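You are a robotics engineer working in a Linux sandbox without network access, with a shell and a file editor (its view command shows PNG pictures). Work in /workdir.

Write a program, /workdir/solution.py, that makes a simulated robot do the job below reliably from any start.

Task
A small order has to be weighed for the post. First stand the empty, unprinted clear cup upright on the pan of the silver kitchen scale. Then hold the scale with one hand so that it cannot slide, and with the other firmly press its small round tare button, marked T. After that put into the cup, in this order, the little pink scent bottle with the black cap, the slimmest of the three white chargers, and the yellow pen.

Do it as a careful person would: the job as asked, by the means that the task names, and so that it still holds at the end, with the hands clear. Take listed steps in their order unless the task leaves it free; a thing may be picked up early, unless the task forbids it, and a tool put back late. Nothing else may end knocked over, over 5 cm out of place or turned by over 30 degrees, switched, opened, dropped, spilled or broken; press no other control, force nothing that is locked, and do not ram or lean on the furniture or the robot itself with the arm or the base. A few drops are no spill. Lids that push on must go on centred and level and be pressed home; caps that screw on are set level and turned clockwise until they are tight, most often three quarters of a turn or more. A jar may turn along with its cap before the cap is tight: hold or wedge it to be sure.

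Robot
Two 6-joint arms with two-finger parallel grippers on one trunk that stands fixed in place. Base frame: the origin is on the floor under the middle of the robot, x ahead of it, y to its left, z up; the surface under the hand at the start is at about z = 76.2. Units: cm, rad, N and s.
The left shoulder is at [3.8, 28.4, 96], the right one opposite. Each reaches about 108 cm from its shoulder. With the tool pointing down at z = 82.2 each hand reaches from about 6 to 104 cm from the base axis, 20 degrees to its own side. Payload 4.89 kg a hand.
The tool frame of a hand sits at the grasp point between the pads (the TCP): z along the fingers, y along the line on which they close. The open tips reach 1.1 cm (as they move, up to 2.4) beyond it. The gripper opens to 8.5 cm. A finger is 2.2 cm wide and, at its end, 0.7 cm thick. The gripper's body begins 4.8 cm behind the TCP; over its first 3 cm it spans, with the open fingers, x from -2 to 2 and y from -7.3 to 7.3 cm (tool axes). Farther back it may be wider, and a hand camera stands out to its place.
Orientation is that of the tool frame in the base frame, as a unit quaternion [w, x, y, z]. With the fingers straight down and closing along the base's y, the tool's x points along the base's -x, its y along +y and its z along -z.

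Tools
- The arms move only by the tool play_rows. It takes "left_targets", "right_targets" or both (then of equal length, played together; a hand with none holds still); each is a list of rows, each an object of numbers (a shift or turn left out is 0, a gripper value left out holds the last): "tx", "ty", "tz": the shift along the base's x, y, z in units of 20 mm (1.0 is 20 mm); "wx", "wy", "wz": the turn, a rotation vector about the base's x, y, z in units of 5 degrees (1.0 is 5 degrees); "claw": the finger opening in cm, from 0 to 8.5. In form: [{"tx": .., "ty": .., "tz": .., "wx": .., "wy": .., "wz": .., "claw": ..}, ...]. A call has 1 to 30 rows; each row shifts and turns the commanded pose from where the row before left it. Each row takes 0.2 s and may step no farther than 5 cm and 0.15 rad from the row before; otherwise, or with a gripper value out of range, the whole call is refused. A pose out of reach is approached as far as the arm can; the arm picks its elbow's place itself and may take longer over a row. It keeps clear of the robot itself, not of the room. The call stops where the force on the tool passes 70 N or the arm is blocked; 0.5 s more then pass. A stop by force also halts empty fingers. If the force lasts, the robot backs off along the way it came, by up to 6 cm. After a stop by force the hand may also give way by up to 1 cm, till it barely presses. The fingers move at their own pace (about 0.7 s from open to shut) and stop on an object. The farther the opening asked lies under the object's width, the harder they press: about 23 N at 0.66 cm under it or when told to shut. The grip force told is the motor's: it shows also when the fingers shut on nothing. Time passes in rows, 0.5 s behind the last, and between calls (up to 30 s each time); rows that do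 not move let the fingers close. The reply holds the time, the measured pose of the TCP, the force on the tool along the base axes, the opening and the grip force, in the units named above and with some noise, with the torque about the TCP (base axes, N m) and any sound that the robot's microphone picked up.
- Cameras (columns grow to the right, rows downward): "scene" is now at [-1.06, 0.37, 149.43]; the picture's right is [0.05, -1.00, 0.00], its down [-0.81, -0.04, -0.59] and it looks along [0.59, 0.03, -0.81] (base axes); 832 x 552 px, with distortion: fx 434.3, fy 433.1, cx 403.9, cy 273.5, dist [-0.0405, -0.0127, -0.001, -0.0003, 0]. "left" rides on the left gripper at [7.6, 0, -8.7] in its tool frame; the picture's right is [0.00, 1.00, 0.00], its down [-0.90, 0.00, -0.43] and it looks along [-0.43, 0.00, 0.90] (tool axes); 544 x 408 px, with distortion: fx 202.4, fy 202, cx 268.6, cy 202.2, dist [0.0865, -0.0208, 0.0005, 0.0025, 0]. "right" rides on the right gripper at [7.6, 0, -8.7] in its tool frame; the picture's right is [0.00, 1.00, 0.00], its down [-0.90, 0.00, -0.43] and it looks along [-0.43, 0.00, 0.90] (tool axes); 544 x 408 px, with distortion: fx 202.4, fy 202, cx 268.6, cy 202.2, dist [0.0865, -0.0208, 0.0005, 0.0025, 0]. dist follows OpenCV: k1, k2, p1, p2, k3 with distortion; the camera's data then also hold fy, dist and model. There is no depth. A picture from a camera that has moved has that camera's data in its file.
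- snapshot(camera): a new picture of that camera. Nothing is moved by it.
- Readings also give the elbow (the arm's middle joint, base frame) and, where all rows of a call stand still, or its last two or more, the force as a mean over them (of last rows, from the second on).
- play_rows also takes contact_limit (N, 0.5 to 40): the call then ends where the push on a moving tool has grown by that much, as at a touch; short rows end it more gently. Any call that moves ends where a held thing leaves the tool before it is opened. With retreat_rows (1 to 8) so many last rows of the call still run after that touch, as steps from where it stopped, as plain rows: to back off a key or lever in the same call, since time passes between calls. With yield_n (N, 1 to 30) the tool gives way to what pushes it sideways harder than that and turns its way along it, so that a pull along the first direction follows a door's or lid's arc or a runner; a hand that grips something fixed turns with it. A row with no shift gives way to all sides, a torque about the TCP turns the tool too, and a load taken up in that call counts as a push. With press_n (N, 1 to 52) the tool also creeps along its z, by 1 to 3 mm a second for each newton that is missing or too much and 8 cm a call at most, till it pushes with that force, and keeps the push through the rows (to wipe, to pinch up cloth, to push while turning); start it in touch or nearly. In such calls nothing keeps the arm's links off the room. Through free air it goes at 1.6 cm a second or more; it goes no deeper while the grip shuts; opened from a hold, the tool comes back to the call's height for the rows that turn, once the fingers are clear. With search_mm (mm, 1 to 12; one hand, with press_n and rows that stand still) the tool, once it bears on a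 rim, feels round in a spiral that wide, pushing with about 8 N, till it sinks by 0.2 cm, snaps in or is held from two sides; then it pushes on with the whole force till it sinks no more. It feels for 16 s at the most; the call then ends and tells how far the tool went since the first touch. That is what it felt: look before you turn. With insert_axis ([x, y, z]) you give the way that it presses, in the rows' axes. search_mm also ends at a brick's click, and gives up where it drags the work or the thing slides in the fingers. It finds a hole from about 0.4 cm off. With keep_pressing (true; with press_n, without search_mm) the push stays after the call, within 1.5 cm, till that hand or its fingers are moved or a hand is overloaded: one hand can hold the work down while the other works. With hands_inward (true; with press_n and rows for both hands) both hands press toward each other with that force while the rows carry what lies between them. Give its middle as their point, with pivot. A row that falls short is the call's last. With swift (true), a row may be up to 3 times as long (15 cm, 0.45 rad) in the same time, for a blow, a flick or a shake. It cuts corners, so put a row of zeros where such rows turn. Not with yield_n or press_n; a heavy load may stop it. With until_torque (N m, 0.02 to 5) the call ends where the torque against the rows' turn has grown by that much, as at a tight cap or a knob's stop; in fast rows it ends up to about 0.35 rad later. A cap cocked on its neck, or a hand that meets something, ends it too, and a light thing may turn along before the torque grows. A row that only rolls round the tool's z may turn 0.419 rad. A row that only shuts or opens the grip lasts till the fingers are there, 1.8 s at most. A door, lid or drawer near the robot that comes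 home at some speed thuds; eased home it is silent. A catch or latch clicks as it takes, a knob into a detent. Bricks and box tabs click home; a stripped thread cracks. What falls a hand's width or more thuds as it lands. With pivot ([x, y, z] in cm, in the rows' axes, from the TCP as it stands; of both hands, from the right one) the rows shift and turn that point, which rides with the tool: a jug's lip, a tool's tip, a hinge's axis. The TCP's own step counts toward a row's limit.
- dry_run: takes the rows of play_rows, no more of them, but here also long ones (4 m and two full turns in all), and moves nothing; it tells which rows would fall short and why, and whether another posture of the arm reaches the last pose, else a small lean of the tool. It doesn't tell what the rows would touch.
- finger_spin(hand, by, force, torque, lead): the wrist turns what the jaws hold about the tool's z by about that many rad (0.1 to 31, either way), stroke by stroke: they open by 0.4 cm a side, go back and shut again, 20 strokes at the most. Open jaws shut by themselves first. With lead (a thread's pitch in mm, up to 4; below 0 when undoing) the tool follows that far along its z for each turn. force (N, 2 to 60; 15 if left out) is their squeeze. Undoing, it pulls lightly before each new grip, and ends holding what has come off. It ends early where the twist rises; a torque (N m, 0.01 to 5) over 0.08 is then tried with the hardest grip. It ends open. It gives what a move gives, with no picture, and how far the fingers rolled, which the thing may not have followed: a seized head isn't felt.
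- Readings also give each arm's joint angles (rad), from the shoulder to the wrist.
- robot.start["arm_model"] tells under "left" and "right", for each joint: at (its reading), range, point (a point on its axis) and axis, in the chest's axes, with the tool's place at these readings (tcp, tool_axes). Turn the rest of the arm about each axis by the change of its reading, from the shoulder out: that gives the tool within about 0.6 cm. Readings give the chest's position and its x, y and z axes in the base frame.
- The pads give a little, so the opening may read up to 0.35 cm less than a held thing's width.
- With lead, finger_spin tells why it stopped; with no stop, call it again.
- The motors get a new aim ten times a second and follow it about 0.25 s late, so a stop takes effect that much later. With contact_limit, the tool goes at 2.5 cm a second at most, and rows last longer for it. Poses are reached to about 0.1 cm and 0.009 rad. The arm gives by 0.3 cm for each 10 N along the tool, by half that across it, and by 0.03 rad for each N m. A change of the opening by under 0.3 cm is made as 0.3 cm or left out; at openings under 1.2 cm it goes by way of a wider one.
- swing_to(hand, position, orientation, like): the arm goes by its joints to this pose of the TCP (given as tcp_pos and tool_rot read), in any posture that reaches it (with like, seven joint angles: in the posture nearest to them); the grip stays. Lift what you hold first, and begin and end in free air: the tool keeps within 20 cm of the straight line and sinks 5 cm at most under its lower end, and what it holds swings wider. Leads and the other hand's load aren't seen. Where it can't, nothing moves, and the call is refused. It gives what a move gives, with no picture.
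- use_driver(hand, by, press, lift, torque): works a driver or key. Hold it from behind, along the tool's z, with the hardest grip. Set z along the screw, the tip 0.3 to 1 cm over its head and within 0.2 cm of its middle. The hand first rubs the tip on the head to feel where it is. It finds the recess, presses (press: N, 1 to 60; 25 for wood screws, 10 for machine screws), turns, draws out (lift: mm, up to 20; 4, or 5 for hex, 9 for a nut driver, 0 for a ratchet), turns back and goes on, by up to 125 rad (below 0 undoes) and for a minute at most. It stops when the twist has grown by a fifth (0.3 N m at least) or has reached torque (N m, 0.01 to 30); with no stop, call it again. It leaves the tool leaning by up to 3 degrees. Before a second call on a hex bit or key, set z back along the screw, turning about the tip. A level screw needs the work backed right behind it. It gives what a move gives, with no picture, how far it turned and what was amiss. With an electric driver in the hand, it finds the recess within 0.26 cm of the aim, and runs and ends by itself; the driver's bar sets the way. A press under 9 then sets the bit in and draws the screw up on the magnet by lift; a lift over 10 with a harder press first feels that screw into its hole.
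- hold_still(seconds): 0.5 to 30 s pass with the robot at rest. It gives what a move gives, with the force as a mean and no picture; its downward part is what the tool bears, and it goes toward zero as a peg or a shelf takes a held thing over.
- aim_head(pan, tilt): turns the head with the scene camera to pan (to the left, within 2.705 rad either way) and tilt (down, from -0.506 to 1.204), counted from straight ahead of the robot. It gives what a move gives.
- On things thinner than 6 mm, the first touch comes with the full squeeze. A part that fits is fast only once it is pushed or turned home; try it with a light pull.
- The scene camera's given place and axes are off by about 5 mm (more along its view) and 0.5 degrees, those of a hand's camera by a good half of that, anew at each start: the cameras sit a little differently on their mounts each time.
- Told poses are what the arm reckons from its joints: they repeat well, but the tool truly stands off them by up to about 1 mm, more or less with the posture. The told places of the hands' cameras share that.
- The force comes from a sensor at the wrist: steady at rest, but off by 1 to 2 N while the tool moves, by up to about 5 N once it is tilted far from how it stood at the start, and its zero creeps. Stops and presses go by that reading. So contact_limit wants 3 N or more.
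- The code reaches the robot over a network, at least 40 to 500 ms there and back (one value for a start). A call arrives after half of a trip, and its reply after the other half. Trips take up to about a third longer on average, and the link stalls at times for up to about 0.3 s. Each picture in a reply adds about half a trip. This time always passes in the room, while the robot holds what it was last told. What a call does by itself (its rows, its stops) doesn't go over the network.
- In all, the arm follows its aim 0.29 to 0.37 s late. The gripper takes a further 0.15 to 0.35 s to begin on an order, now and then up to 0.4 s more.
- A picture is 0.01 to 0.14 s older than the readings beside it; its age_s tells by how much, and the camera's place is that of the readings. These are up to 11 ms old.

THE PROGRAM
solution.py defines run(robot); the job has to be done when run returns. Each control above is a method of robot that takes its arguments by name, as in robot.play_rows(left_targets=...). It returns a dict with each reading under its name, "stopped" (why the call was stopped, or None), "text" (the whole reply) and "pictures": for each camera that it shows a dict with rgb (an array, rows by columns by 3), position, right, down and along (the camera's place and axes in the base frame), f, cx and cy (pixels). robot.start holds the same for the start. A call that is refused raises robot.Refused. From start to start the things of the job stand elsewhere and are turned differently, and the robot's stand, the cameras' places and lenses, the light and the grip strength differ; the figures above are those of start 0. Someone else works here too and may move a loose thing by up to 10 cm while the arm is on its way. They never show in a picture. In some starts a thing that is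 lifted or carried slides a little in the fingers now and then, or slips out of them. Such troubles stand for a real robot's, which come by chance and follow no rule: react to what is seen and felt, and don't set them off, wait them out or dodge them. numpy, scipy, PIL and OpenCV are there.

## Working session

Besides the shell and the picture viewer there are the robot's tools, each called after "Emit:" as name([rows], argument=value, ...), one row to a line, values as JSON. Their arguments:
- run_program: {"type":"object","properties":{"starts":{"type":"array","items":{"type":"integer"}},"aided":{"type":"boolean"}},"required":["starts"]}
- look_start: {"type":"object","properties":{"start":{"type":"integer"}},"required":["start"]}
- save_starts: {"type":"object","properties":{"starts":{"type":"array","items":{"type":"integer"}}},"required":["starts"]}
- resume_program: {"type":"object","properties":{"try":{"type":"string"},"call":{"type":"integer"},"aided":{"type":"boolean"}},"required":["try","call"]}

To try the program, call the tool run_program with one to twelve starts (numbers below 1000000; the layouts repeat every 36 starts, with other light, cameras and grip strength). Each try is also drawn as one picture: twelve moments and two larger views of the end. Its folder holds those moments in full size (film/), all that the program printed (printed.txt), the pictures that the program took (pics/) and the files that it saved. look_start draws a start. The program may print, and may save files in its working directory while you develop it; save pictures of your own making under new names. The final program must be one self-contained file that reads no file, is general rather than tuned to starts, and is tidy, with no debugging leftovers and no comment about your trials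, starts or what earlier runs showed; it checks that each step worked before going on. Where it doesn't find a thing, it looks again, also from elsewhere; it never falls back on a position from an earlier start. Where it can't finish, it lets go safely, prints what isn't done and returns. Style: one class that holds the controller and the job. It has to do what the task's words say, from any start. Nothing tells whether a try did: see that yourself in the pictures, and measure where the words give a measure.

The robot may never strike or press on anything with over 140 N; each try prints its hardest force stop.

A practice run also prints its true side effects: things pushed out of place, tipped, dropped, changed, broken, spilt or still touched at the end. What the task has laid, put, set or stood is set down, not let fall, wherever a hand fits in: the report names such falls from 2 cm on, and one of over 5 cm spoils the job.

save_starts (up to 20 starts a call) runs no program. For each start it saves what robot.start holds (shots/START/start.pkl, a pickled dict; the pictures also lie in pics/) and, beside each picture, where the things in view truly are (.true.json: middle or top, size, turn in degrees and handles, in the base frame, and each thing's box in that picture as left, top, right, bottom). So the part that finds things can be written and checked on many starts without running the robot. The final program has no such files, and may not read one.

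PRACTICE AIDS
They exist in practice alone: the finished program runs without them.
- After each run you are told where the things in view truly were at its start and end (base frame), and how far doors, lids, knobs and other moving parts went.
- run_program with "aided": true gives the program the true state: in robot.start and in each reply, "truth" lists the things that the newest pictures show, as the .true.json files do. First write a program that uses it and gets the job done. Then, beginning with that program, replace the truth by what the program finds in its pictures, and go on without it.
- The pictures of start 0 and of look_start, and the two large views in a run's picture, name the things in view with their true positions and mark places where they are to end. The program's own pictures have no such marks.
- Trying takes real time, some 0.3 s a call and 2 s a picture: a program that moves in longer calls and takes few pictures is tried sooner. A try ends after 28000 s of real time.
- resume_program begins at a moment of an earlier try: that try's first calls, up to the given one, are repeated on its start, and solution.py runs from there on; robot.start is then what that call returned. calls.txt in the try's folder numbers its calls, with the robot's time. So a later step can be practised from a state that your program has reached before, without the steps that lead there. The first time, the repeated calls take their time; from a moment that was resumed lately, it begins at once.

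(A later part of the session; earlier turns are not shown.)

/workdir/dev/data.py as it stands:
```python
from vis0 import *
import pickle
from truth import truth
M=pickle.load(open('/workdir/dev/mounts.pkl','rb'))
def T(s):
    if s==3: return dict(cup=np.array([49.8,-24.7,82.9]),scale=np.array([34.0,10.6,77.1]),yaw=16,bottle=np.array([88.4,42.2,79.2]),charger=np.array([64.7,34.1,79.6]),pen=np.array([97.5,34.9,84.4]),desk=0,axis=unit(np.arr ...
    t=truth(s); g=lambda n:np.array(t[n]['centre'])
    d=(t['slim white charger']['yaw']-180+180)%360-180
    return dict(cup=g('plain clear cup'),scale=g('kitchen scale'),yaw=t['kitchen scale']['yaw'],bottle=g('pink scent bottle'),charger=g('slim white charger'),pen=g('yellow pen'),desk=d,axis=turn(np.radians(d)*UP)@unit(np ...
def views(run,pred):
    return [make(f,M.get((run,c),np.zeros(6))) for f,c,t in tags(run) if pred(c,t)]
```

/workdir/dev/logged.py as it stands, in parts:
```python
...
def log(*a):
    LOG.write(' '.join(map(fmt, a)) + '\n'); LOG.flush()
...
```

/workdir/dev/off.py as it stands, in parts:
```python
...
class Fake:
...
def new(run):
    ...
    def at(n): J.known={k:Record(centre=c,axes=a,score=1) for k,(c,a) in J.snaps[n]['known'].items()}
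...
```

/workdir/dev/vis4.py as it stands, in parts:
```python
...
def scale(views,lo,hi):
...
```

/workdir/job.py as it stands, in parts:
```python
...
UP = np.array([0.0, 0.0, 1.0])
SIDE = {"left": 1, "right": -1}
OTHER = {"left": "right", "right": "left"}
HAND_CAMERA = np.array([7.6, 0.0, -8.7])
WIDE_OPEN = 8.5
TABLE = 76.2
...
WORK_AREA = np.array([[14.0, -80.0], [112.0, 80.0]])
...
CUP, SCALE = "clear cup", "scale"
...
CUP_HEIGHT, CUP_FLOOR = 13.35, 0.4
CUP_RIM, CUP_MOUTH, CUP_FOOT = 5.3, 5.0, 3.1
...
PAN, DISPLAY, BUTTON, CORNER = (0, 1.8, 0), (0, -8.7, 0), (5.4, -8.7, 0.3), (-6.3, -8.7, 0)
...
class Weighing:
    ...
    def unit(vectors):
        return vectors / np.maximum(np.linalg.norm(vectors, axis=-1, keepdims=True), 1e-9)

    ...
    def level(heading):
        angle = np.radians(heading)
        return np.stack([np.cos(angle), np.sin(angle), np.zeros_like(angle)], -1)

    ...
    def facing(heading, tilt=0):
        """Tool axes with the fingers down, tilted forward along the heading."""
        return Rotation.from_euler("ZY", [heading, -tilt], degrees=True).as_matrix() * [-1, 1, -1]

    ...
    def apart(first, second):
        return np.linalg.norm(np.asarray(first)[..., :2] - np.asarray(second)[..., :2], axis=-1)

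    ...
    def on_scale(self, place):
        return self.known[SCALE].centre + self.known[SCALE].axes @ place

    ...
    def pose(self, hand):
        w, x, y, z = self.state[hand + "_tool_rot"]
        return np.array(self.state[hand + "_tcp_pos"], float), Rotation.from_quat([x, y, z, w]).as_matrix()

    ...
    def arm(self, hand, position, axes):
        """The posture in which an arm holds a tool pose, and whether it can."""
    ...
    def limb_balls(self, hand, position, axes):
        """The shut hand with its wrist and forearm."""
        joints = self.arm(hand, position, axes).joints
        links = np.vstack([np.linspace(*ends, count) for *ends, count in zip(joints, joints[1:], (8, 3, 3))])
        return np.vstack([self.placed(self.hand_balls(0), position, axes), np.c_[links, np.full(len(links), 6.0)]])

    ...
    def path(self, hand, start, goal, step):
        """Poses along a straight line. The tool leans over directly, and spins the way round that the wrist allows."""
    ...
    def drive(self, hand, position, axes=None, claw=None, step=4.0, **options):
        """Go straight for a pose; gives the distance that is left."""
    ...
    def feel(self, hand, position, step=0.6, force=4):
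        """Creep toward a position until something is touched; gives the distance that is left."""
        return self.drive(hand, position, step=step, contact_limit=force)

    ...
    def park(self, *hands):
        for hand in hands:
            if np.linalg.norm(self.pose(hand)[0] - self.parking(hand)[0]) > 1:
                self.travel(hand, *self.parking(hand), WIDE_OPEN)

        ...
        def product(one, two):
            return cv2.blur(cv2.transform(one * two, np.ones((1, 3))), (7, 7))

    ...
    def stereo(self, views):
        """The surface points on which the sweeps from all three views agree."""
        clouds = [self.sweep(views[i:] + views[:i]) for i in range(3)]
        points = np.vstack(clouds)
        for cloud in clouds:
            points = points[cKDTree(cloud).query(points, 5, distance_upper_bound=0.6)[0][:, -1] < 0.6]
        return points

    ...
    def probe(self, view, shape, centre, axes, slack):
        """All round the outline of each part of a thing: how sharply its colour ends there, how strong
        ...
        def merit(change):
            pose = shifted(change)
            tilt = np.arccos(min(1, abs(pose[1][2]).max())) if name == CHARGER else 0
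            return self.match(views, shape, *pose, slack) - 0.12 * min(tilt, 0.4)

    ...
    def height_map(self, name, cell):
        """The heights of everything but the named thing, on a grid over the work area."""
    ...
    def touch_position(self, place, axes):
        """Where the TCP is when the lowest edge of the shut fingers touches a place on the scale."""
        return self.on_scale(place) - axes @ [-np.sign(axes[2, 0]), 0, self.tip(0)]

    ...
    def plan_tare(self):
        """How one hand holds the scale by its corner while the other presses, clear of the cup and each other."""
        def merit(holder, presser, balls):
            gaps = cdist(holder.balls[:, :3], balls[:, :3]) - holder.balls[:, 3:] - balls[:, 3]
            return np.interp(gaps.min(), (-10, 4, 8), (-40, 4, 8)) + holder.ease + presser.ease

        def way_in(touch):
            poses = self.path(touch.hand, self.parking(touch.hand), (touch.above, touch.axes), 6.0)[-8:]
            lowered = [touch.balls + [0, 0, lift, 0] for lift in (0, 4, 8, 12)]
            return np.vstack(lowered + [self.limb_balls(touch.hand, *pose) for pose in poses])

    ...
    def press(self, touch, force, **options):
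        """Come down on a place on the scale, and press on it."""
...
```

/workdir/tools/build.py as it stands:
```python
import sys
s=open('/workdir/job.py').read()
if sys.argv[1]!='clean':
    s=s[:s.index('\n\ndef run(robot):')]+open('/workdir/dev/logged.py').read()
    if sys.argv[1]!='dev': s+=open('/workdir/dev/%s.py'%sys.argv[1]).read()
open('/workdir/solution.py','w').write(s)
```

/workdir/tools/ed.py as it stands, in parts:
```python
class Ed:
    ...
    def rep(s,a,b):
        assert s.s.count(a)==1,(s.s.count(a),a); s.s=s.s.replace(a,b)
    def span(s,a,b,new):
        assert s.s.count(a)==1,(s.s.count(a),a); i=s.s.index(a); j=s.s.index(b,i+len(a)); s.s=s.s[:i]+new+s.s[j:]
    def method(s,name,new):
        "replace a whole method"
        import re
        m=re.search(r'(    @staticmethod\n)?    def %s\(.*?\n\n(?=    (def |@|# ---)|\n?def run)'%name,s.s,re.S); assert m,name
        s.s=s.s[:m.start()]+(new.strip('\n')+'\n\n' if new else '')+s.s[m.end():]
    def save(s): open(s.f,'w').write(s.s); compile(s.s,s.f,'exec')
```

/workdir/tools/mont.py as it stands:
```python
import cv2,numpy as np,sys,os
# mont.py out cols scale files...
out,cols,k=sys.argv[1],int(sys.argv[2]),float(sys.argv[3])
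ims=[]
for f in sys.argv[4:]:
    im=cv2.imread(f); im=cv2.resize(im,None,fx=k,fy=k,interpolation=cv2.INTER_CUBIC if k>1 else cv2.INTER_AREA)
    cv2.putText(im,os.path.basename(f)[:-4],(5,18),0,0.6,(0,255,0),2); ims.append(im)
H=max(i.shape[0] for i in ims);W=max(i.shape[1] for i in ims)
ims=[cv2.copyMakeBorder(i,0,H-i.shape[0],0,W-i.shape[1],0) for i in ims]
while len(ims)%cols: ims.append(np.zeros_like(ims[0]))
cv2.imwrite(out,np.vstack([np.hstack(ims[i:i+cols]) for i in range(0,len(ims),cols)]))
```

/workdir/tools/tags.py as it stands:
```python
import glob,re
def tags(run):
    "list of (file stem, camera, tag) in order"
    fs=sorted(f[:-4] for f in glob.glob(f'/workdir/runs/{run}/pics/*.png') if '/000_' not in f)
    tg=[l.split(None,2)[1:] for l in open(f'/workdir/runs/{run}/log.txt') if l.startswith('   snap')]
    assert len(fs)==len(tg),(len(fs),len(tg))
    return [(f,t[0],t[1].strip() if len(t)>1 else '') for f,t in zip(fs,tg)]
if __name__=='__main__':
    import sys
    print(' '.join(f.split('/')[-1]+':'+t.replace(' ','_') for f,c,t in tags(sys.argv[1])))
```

```bash
cd /workdir; for r in runs/015_* runs/013_*; do echo "== $r"; awk '/STEP tare/{f=1} /STEP put/{f=0} f' $r/log.txt | grep -A1 -E '^go .* (79|80)\.[0-9]+\] ' | grep -E 'touch' | head -2 | cut -c1-150; done; sed -n 1,200p tools/ed.py
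```

```text
== runs/015_start1045
go r [42.69 8.71 79.54] [-0.54 0.2 -0.82] e1.07 F [0.3 1.0 1.3] w 0.0 t 129.2 touch
go l [31.98 14.27 79.9] [0.08 -0.42 -0.91] e0.80 F [-0.7 0.0 1.8] w 0.0 t 141.6 touch
== runs/015_start1046
go r [38.35 -15.06 79.6] [-0.07 0.42 -0.91] e1.00 F [-0.9 0.8 0.3] w 0.0 t 115.6 touch
go l [40.09 -3.35 79.9] [-0.32 -0.27 -0.91] e0.78 F [0.5 -0.2 2.3] w 0.0 t 128.5 touch
== runs/015_start1049
go l [37.31 18.49 79.54] [-0.54 -0.19 -0.82] e1.79 F [-0.6 -0.5 1.1] w 0.0 t 130.3 touch
go l [37.3 18.47 79.54] [-0.53 -0.2 -0.82] e1.68 F [0.1 -0.5 0.5] w 0.0 t 172.8 touch
== runs/015_start1050
go r [41.05 4.97 79.54] [-0.57 -0.0 -0.82] e1.08 F [-0.7 1.4 1.8] w 0.0 t 135.9 touch
go l [29.09 6.53 79.9] [0.33 -0.27 -0.91] e0.75 F [-0.2 0.0 2.2] w 0.0 t 148.8 touch
== runs/015_start1051
go l [35.53 13.14 79.54] [-0.1 -0.57 -0.82] e1.08 F [0.9 1.5 0.8] w 0.0 t 162.5 touch
go r [27.31 4.83 79.88] [0.2 0.16 -0.97] e0.80 F [0.7 -0.1 0.6] w 0.0 t 175.5 touch
== runs/015_start1052
go r [35.81 -3.36 79.6] [0.07 0.41 -0.91] e1.00 F [0.1 -0.2 0.1] w 0.0 t 135.4 touch
go l [42.38 6.43 79.9] [-0.39 -0.15 -0.91] e0.85 F [3.4 -1.2 3.7] w 0.0 t 149.8 touch
== runs/015_start1053
go l [33.54 -19.89 79.6] [0.39 0.14 -0.91] e0.99 F [0.2 0.5 1.0] w 0.0 t 177.4 touch
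go r [45.0 -17.91 79.9] [-0.39 0.14 -0.91] e0.76 F [1.0 0.4 3.3] w 0.0 t 193.1 touch
== runs/015_start1054
go r [39.29 -1.11 79.6] [-0.07 0.41 -0.91] e1.03 F [-0.3 1.0 1.5] w 0.0 t 163.9 touch
go l [41.34 10.45 79.9] [-0.32 -0.27 -0.91] e0.80 F [-0.2 -0.1 1.7] w 0.0 t 178.2 touch
== runs/015_start1055
go r [43.71 -2.9 79.6] [-0.21 0.36 -0.91] e0.98 F [0.0 0.0 1.2] w 0.0 t 128.7 touch
go l [41.45 8.5 79.9] [-0.21 -0.37 -0.91] e0.80 F [0.3 -0.9 3.4] w 0.0 t 141.2 touch
== runs/015_start1056
== runs/015_start1057
go r [40.55 -3.42 79.6] [-0.43 0.0 -0.9] e1.03 F [-0.7 -0.4 0.8] w 0.0 t 126.5 touch
go l [30.71 2.99 79.9] [0.21 -0.37 -0.91] e0.79 F [1.3 -0.3 2.1] w 0.0 t 138.2 touch
== runs/015_start1097
go r [83.72 -15.42 79.54] [-0.28 0.5 -0.82] e0.97 F [0.6 0.1 1.8] w 0.0 t 142.1 touch
go l [74.6 -7.92 79.9] [0.07 -0.41 -0.91] e0.84 F [1.1 -1.4 2.6] w 0.0 t 158.0 touch
== runs/013_start0
go r [37.23 -2.65 79.6] [-0.42 0.0 -0.91] e0.99 F [0.6 -0.7 1.0] w 0.0 t 128.5 touch
go l [25.49 -0.42 79.84] [0.29 -0.49 -0.82] e0.82 F [-0.6 0.7 2.4] w 0.0 t 141.1 touch
== runs/013_start17
go r [83.85 -15.55 79.54] [-0.29 0.5 -0.82] e0.96 F [0.0 -0.5 1.7] w 0.0 t 127.5 touch
go l [74.56 -7.94 79.9] [0.08 -0.42 -0.9] e0.82 F [0.3 -0.9 3.3] w 0.0 t 142.0 touch
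== runs/013_start3
go r [30.14 0.38 79.6] [0.22 0.36 -0.91] e1.02 F [1.0 0.4 0.6] w 0.0 t 121.5 touch
go l [42.0 3.6 79.84] [-0.57 -0.0 -0.82] e0.78 F [-0.1 -0.9 1.6] w 0.0 t 135.7 touch
== runs/013_start4
go l [45.44 -10.7 79.6] [-0.21 -0.37 -0.91] e0.99 F [-0.3 0.7 1.1] w 0.0 t 112.6 touch
go r [33.5 -14.13 79.84] [0.58 0.0 -0.82] e0.83 F [0.0 -1.2 1.6] w 0.0 t 123.8 touch
class Ed:
    def __init__(s,f='/workdir/job.py'): s.f=f; s.s=open(f).read()
    def rep(s,a,b):
        assert s.s.count(a)==1,(s.s.count(a),a); s.s=s.s.replace(a,b)
    def span(s,a,b,new):
        assert s.s.count(a)==1,(s.s.count(a),a); i=s.s.index(a); j=s.s.index(b,i+len(a)); s.s=s.s[:i]+new+s.s[j:]
    def method(s,name,new):
        "replace a whole method"
        import re
        m=re.search(r'(    @staticmethod\n)?    def %s\(.*?\n\n(?=    (def |@|# ---)|\n?def run)'%name,s.s,re.S); assert m,name
        s.s=s.s[:m.start()]+(new.strip('\n')+'\n\n' if new else '')+s.s[m.end():]
    def save(s): open(s.f,'w').write(s.s); compile(s.s,s.f,'exec')
```

```bash
cd /workdir/dev; export OMP_NUM_THREADS=1 OPENBLAS_NUM_THREADS=1; cat > t12.py <<'EOF'
from off import *
import mont
ims=[]
for run in ['015_start1049','015_start1045','015_start1052','015_start1055','015_start1054','015_start1097']:
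    J=new(run); n=J.idx('tare/inspect')[0]; V=[J.v(n+i) for i in range(3)]; J.at(n+3); J.clouds=[J.stereo(V)]
    H=J.height_map(SCALE,.5); im=cv2.applyColorMap(np.clip((H-76)/20*255,0,255).astype(np.uint8),cv2.COLORMAP_TURBO); im[H<=TABLE+.01]=0
    p=((J.on_scale(DISPLAY)[:2]-WORK_AREA[0])/.5).astype(int); cv2.circle(im,(int(p[1]),int(p[0])),2,(255,255,255))
    im=cv2.resize(im[::-1,::-1][:, 60:260],None,fx=2.5,fy=2.5,interpolation=cv2.INTER_NEAREST); ims.append(im)
cv2.imwrite('/tmp/a.png',np.vstack([np.hstack(ims[:3]),np.hstack(ims[3:])]))
EOF
python t12.py
```

```text
Traceback (most recent call last):
  File "/workdir/dev/t12.py", line 2, in <module>
    import mont
  File "/workdir/tools/mont.py", line 3, in <module>
    out,cols,k=sys.argv[1],int(sys.argv[2]),float(sys.argv[3])
               ~~~~~~~~^^^
IndexError: list index out of range
```

View /tmp/a.png

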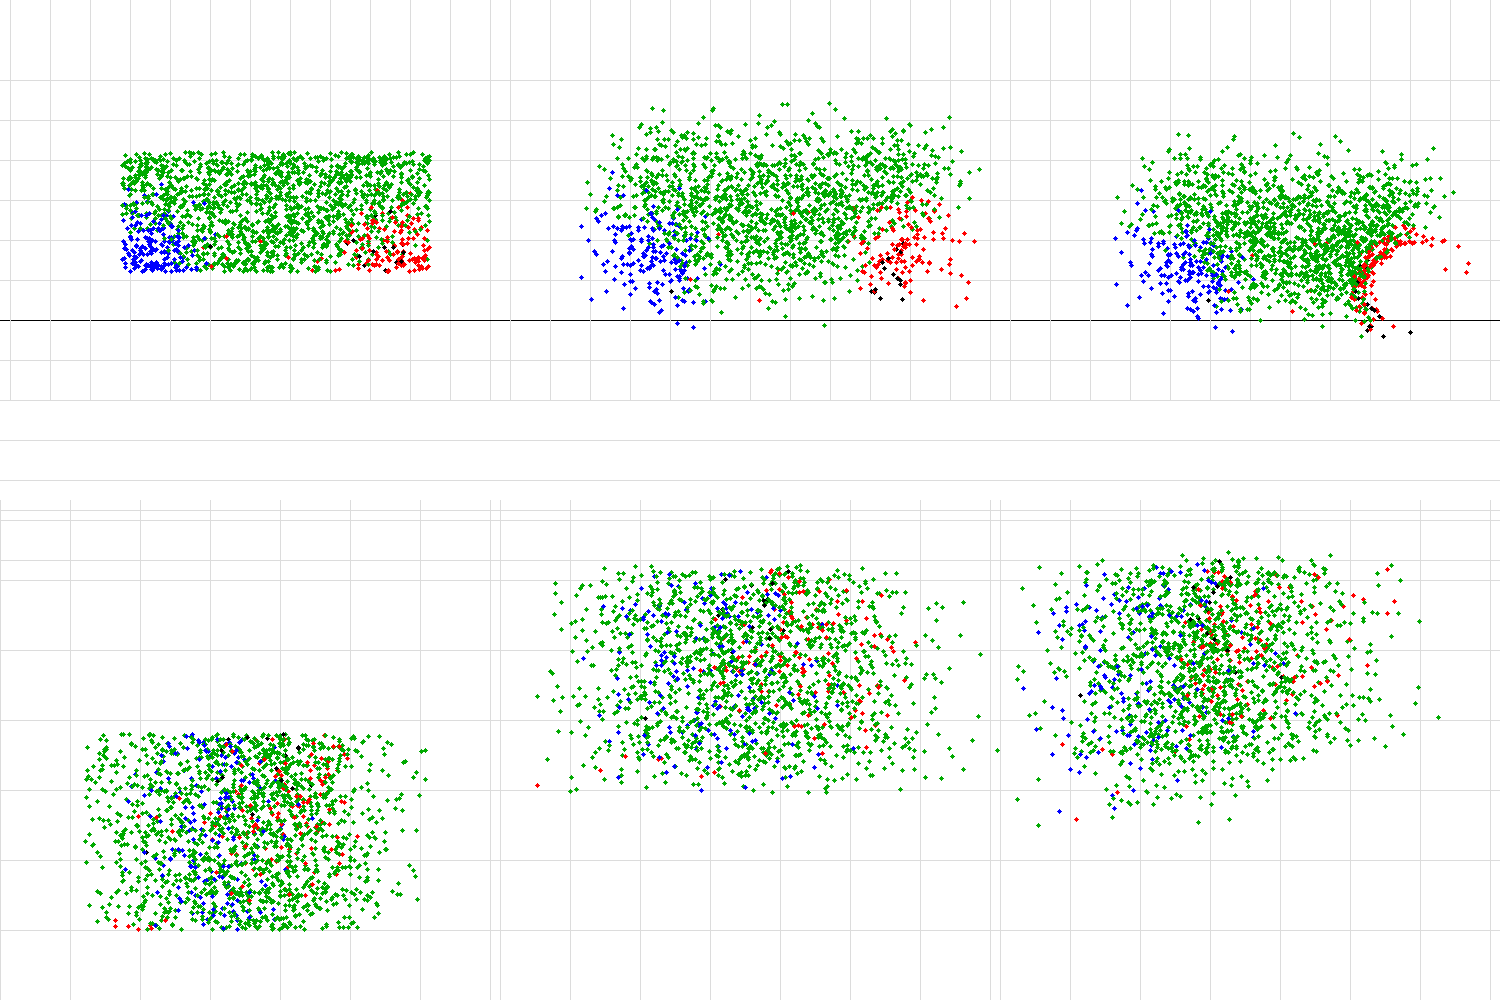

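```bash
cd /workdir/dev; export OMP_NUM_THREADS=1 OPENBLAS_NUM_THREADS=1; sed -i '/^import mont/d' t12.py; python t12.py && echo ok
```

```text
ok
```

View /tmp/a.png

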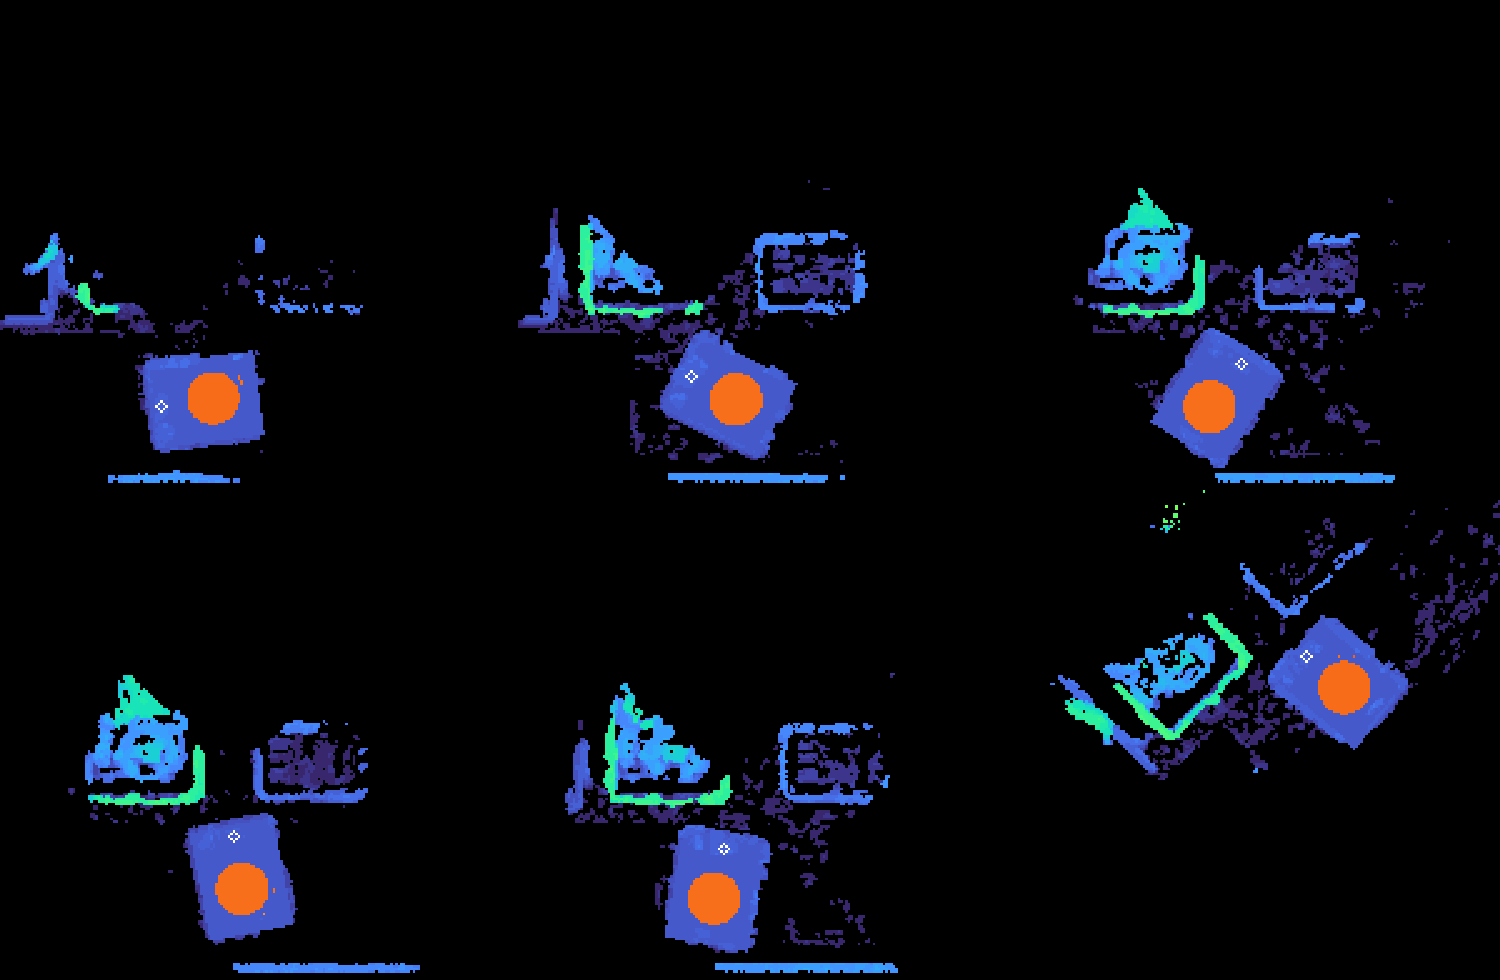

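```bash
cd /workdir
python - <<'EOF'
import sys; sys.path.insert(0,'tools')
from ed import Ed
e=Ed()
e.rep('''        self.failed_grasps = []
''','''        self.dead_ends = []
        self.failed_grasps = []
''')
e.rep('''        return Record(fits=16 < span < 80.3 and abs(twist) < 2.85, sweep=sweep, twist=twist, joints=joints)
''','''        clear_of_upper_arms = all(self.apart(point, (-8, 43 * SIDE[hand])) > 33
                                  and self.apart(point, (6, -32 * SIDE[hand])) > 20 for point in (position, wrist))
        fits = 16 < span < 80.3 and abs(twist) < 2.85 and clear_of_upper_arms
        return Record(fits=fits, sweep=sweep, twist=twist, joints=joints)
''')
e.rep('''    def play(self, hand, rows, **options):''','''    @staticmethod
    def rows(poses):
        rows = []
        for before, after in zip(poses, poses[1:]):
            spin = Rotation.from_matrix(after[1] @ before[1].T).as_rotvec(degrees=True)
            values = np.r_[(after[0] - before[0]) / 2, spin / 5].tolist()
            rows.append(dict(zip(("tx", "ty", "tz", "wx", "wy", "wz"), values)))
        return rows

    def can_go(self, legs, claw):
        """Whether the hands can take these legs (hand, position, axes) in turn, by the robot's own reckoning."""
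        if any(hand == failed and np.linalg.norm(position - place) < 3 and np.linalg.norm(axes - turn) < 0.4
               for hand, position, axes in legs for failed, place, turn in self.dead_ends):
            return False
        now, targets = {hand: self.pose(hand) for hand in SIDE}, {hand: [] for hand, _, _ in legs}
        for hand, *goal in legs:
            start, *poses = self.path(hand, now[hand], goal, 4.0)
            rows, now[hand] = self.rows([start] + poses[::-8][::-1]), goal
            for mover in targets:
                targets[mover] += [dict(row if mover == hand else {}, claw=float(claw)) for row in rows]
        reply = self.robot.dry_run(**{hand + "_targets": rows for hand, rows in targets.items()})
        return "fall short" not in reply["text"]

    def first_feasible(self, options, legs, claw):
        """The best option whose legs the hands can take; the worse ones are sampled ever more thinly."""
        for rank in np.unique(np.geomspace(1, len(options), 30).round().astype(int)) if options else ():
            if self.can_go(legs(options[rank - 1]), claw):
                return options[rank - 1]
        raise RuntimeError("the arms cannot reach the place")

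    def play(self, hand, rows, **options):''')
e.span('''        poses = self.path(hand, start, (position, start[1] if axes is None else axes), step)
''','''        if claw is not None:''','''        rows = self.rows(self.path(hand, start, (position, start[1] if axes is None else axes), step))
''')
e.rep('''        if self.drive(hand, position, axes, claw, step) > 1.5:
''','''        if self.drive(hand, position, axes, claw, step) > 1.5:
            self.dead_ends.append((hand, position, self.pose(hand)[1] if axes is None else axes))
''')
e.span('''        for tilt in np.arange(np.clip(0.6 * (far - 45), 0, 30), 56, 5):''','''        if self.apart(self.pose(hand)[0], middle) > 8:''','''        for tilt, ahead in itertools.product(np.arange(np.clip(0.6 * (far - 45), 0, 30), 56, 5), (0, 4, 8, 12)):
            axes = self.facing(heading, tilt)
            sight, eye = self.unit(axes @ [-0.2, 0, 1]), axes @ HAND_CAMERA
            middle = place + sight * (height + eye[2] - place[2]) / sight[2] - eye + [ahead, 0, 0]
            inward = -SIDE[hand] * axes[:, 1]
            legs = [(hand, middle + shift, axes) for shift in (5 * inward, -inward, 2 * inward - 5 * self.level(heading))]
            if all(self.arm(*leg).fits for leg in legs) and self.can_go(legs, WIDE_OPEN):
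                break
        else:
            return []
        stations = [station for _, station, _ in legs]
''')
e.method('plan_cup_grasp','''
    def plan_cup_grasp(self, hand):
        """Where to pinch the cup's wall, counted from the middle of its rim, and the tool's axes."""
        rim, goal = self.known[CUP].centre, self.on_scale(PAN) + CUP_HEIGHT * UP
        options = []
        for bearing, side, tilt in itertools.product(range(0, 360, 15), (90, -90), (0, 15, 30)):
            axes = self.turn(self.level(bearing + 90), 6.5) @ self.facing(bearing + side, tilt)
            offset = (CUP_MOUTH - 0.1) * self.level(bearing) - UP
            legs = [(hand, place + offset, axes) for place in (rim + 15 * UP, rim, goal, goal + 15 * UP)]
            arms = [self.arm(*leg) for leg in legs]
            if all(arm.fits for arm in arms):
                cramped = sum(max(0, 30 - (place + offset)[0]) for place in (rim, goal))
                cost = sum(abs(arm.twist) for arm in arms) / 2 + tilt / 5 + cramped / 4
                options.append(Record(cost=cost, offset=offset, axes=axes, legs=legs, claw=4.0))
        return self.first_feasible(options)
''')
e.method('first_feasible','''
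    def first_feasible(self, options):
        """The cheapest option whose legs the hands can take; the dearer ones are sampled ever more thinly."""
        options = sorted(options, key=lambda option: option.cost)
        for rank in np.unique(np.geomspace(1, len(options), 30).round().astype(int)) if options else ():
            if self.can_go(options[rank - 1].legs, options[rank - 1].claw):
                return options[rank - 1]
        raise RuntimeError("the arms cannot reach the place")
''')
e.rep('''        offset, axes = self.plan_cup_grasp(hand)
        self.park(OTHER[hand])
''','''        self.park(OTHER[hand])
        grasp = self.plan_cup_grasp(hand)
        offset, axes = grasp.offset, grasp.axes
''')
e.method('touch_options','''
    def touch_options(self, hand, place):
        """Ways to lay the finger tips on a place, with the hand's body high enough to clear what lies round the scale."""
        rim = self.known[CUP].centre
        for heading, tilt in itertools.product(range(0, 360, 20), (15, 24, -15, -25, -33)):
            axes = self.facing(heading, tilt)
            position = self.touch_position(place, axes)
            above = np.r_[position[:2], rim[2] + 6.5]
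            legs = [(hand, station, axes) for station in (above, position - UP)]
            arms = [self.arm(*leg) for leg in legs]
            if all(arm.fits for arm in arms):
                balls = self.limb_balls(hand, position, axes)
                to_cup = np.hypot(np.maximum(self.apart(balls, rim) - CUP_RIM, 0), np.maximum(balls[:, 2] - rim[2], 0))
                to_trunk = np.hypot(*np.maximum(balls[:, [0, 2]] - TRUNK_EDGE, 0).T)
                room = (np.minimum(to_cup, to_trunk) - balls[:, 3]).min()
                if room > 1.8:
                    ease = min(room, 5) - 0.4 * abs(arms[1].twist) - 0.5 * (tilt < 0) - 0.05 * abs(tilt)
                    yield Record(hand=hand, place=place, above=above, axes=axes, legs=legs, balls=balls, ease=ease)
''')
e.span('''        pairs = [pair for hand in SIDE for pair in itertools.product(self.touch_options(hand, CORNER),''','''    def press(self''','''        pairs = [pair for hand in SIDE for pair in itertools.product(self.touch_options(hand, CORNER),
                                                                     self.touch_options(OTHER[hand], BUTTON))]
        pairs.sort(key=lambda pair: -merit(*pair, pair[1].balls))
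        return self.first_feasible(Record(cost=-merit(holder, presser, way_in(presser)), holder=holder, presser=presser,
                                          legs=holder.legs + presser.legs, claw=0) for holder, presser in pairs[:300])

''')
e.rep('''        holder, presser = self.plan_tare()
        self.park(*SIDE)
''','''        self.park(*SIDE)
        plan = self.plan_tare()
        holder, presser = plan.holder, plan.presser
''')
e.rep("if not 0.3 < self.feel(touch.hand, position - UP, step=0.4) < 1.8:","if not 0.4 < self.feel(touch.hand, position - UP, step=0.4) < 1.5:")
e.rep('''WORK_AREA = np''','''TRUNK_EDGE = (16.5, 80.0)  # x and z of the front edge of the plate that the trunk stands on
WORK_AREA = np''')
e.save()
EOF
cat > dev/probe.py <<'EOF'

class Probe(Logged):
    def can_go(s, legs, claw):
        s.calls += 1; return super().can_go(legs, claw)
    def work(s):
        s.calls = 0; s.park(*SIDE)
        rng = np.random.default_rng(int(abs(s.robot.start['left_tcp_pos'][0]) * 100))
        L = [(29.6,-10.3,171),(30.5,-4.6,-104),(31.8,8.8,-173),(31.1,5.9,-77),(29.2,9.8,-21),(30.2,2,-155),(33.5,1.1,-86),(36.8,11.6,-136),(39.2,9.8,-162),(73.3,-18,141)]
        L += [(rng.uniform(29, 42), rng.uniform(-28, 18), rng.uniform(-180, 180)) for _ in range(110)]
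        for x, y, yaw in L:
            s.known[SCALE] = Record(centre=np.array([x, y, 78.]), axes=s.turn(UP, yaw)); s.known[CUP] = Record(centre=s.on_scale(PAN) + CUP_HEIGHT * UP)
            s.calls = 0; t = time.process_time()
            try:
                p = s.plan_tare(); r = ('cost %.1f' % p.cost, p.holder.hand, p.holder.axes[:, 2], p.holder.axes[2, 0], p.presser.axes[:, 2], p.presser.axes[2, 0])
            except Exception as e: r = (repr(e),)
            log('PLAN', np.array([x, y, yaw]), 'button', s.on_scale(BUTTON)[:2], 'calls', s.calls, 'cpu %.1f' % (time.process_time() - t), *r)
def run(robot): Probe(robot).work()
EOF
python tools/build.py probe
```

```text
(no output)
```

Emit:
run_program(starts=[1049])

```text
start 1049: the program ran to its end; ended at 187 s after 207 calls; force stops 0; side effects: none; picture: runs/018_start1049/film.png
truly, at the start (base frame, cm): plain clear cup middle [29.4, -29.8, 82.9], turned -171.0 degrees; kitchen scale pan top [32.0, 7.0, 78.0], turned -173.0 degrees; kitchen scale middle [31.8, 8.8, 77.1], turned -173.0 degrees; kitchen scale tare button middle [25.3, 16.6, 78.1], slid to -0.0 (shut 0.0, open 0.2); pink scent bottle middle [83.4, 37.2, 79.2], turned -90.0 degrees; slim white charger middle [59.7, 29.1, 79.6], turned 180.0 degrees; yellow pen middle [92.5, 29.9, 84.4], turned -91.0 degrees; spray button middle [80.7, 32.0, 98.0], slid to -0.0 (shut 0.0, open 0.6); big mostly teal gum bag middle [65.0, 44.2, 82.5], turned -90.0 degrees; gum packet middle [55.6, -12.0, 76.9], turned -83.0 degrees; gum packet middle [52.7, -12.0, 76.9], turned -81.0 degrees; white gum tray middle [57.0, -12.0, 77.7], turned -90.0 degrees; gum packet middle [58.5, -12.0, 76.9], turned -92.0 degrees; big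 white charger middle [66.5, 25.9, 81.2], turned -149.0 degrees; gum packet middle [55.6, -17.9, 76.9], turned -92.0 degrees; charger cable plug middle [70.1, 28.0, 81.2], turned -149.0 degrees
truly, at the end (base frame, cm): plain clear cup middle [29.4, -29.8, 82.9], turned -171.0 degrees; kitchen scale pan top [32.0, 7.0, 78.0], turned -173.0 degrees; kitchen scale middle [31.8, 8.8, 77.1], turned -173.0 degrees; kitchen scale tare button middle [25.3, 16.6, 78.1], slid to -0.0 (shut 0.0, open 0.2); pink scent bottle middle [83.4, 37.2, 79.2], turned -90.0 degrees; slim white charger middle [59.7, 29.1, 79.6], turned 180.0 degrees; yellow pen middle [92.5, 29.9, 84.4], turned -91.0 degrees; big mostly teal gum bag middle [65.0, 44.2, 82.5], turned -90.0 degrees; gum packet middle [66.1, 62.5, 82.3], turned -62.0 degrees; calculator middle [57.0, -58.0, 77.2], turned -98.0 degrees; flat empty bag middle [56.1, -44.0, 76.4]; gum packet middle [69.2, 61.0, 82.5], turned -72.0 degrees; gum packet middle [63.3, 59.0, 78.3], turned 150.0 degrees; gum packet middle [68.3, 62.6, 82.0], turned 170.0 degrees; gum packet middle [62.8, 64.2, 79.5], turned -74.0 degrees; gum packet middle [68.0, 61.9, 81.2], turned 140.0 degrees
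truly, parts that move: kitchen scale tare button slides from 0 (shut) to 2 (open) mm: -0 at the start, -0 to -0 on the way, -0 at the end; spray button slides from 0 (shut) to 6 (open) mm: -0 at the start, -0 to -0 on the way, -0 at the end
```

```bash
cd /workdir; grep PLAN runs/018_start1049/log.txt | head -10; echo; grep PLAN runs/018_start1049/log.txt | tail -110 | grep -v 'calls 1 ' ; grep PLAN runs/018_start1049/log.txt | grep -o 'cost [-0-9.]*' | sort -k2 -n | awk '{printf "%s ",$2}'
```

```text
PLAN [29.6 -10.3 171.0] button [25.63 -0.86] calls 1 cpu 1.2 cost -13.0 right [-0.41 0.0 -0.91] -0.41 [0.31 -0.26 -0.91] -0.41
PLAN [30.5 -4.6 -104.0] button [20.75 -7.73] calls 1 cpu 1.1 cost -12.1 left [0.07 -0.4 -0.91] -0.41 [0.31 0.26 -0.91] -0.41
PLAN [31.8 8.8 -173.0] button [25.38 16.78] calls 1 cpu 1.1 cost -8.4 right [-0.54 -0.0 -0.84] 0.54 [0.26 0.0 -0.97] -0.26
PLAN [31.1 5.9 -77.0] button [23.84 -1.32] calls 1 cpu 1.3 cost -11.4 left [0.2 -0.17 -0.97] -0.26 [0.07 0.4 -0.91] -0.41
PLAN [29.2 9.8 -21.0] button [31.12 -0.26] calls 1 cpu 1.2 cost -11.7 left [0.38 -0.14 -0.91] -0.41 [-0.2 0.35 -0.91] -0.41
PLAN [30.2 2.0 -155.0] button [21.63 7.6] calls 1 cpu 1.1 cost -12.6 left [-0.2 -0.35 -0.91] -0.41 [0.38 0.14 -0.91] -0.41
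PLAN [33.5 1.1 -86.0] button [25.2 -4.89] calls 1 cpu 1.1 cost -14.0 left [0.2 -0.35 -0.91] -0.41 [0.2 0.35 -0.91] -0.41
PLAN [36.8 11.6 -136.0] button [26.87 14.11] calls 1 cpu 1.2 cost -12.7 left [-0.07 -0.4 -0.91] -0.41 [0.31 0.26 -0.91] -0.41
PLAN [39.2 9.8 -162.0] button [31.38 16.41] calls 1 cpu 1.1 cost -11.2 left [-0.51 -0.19 -0.84] 0.54 [0.41 0.0 -0.91] -0.41
PLAN [73.3 -18.0 141.0] button [74.58 -7.84] calls 1 cpu 0.6 cost -9.6 right [-0.2 0.17 -0.97] -0.26 [0.07 -0.4 -0.91] -0.41

PLAN [29.37 -25.16 -141.97] button [19.76 -21.64] calls 26 cpu 1.1 RuntimeError('the arms cannot reach the place')
PLAN [36.3 16.73 -165.68] button [28.92 23.82] calls 3 cpu 1.2 cost -1.9 left [-0.27 -0.47 -0.84] 0.54 [0.13 -0.22 -0.97] -0.26
PLAN [36.6 -26.69 -96.96] button [27.31 -31.0] calls 23 cpu 0.7 RuntimeError('the arms cannot reach the place')
PLAN [29.08 -16.19 -120.64] button [18.85 -16.4] calls 0 cpu 0.2 RuntimeError('the arms cannot reach the place')
PLAN [35.5 5.82 -179.6] button [30.04 14.48] calls 4 cpu 1.2 cost -10.6 right [-0.41 0.0 -0.91] -0.41 [0.41 0.0 -0.91] -0.41
PLAN [31.57 -25.73 -93.06] button [22.59 -30.66] calls 0 cpu 0.2 RuntimeError('the arms cannot reach the place')
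PLAN [37.02 -26.74 -100.89] button [27.45 -30.4] calls 22 cpu 0.4 RuntimeError('the arms cannot reach the place')
PLAN [34.09 -24.28 -70.35] button [27.71 -32.29] calls 3 cpu 0.3 cost -9.2 left [0.07 -0.4 -0.91] -0.41 [-0.27 0.47 -0.84] 0.54
PLAN [31.13 1.44 -74.34] button [24.21 -6.11] calls 5 cpu 1.6 cost -12.0 left [0.31 -0.26 -0.91] -0.41 [0.07 0.4 -0.91] -0.41
PLAN [35.73 14.47 -176.63] button [29.83 22.84] calls 9 cpu 1.3 cost -4.8 right [-0.41 0.0 -0.91] -0.41 [-0.13 -0.22 -0.97] -0.26
-14.4 -14.3 -14.2 -14.1 -14.0 -14.0 -13.9 -13.8 -13.8 -13.8 -13.7 -13.6 -13.6 -13.5 -13.5 -13.5 -13.5 -13.5 -13.5 -13.5 -13.5 -13.5 -13.5 -13.5 -13.4 -13.4 -13.4 -13.4 -13.4 -13.4 -13.4 -13.4 -13.4 -13.4 -13.4 -13.4 -13.3 -13.3 -13.3 -13.3 -13.3 -13.3 -13.3 -13.3 -13.3 -13.3 -13.3 -13.3 -13.3 -13.3 -13.2 -13.2 -13.2 -13.2 -13.2 -13.2 -13.2 -13.2 -13.1 -13.1 -13.0 -13.0 -12.9 -12.8 -12.8 -12.7 -12.7 -12.6 -12.5 -12.3 -12.1 -12.1 -12.0 -12.0 -11.9 -11.7 -11.7 -11.7 -11.7 -11.7 -11.6 -11.4 -11.4 -11.4 -11.4 -11.3 -11.2 -11.1 -10.8 -10.6 -10.6 -10.4 -10.4 -10.3 -10.3 -10.3 -10.2 -10.1 -10.0 -9.9 -9.9 -9.6 -9.3 -9.2 -9.2 -9.1 -8.8 -8.4 -8.2 -7.9 -6.3 -4.8 -2.5 -1.9 -0.8 
```

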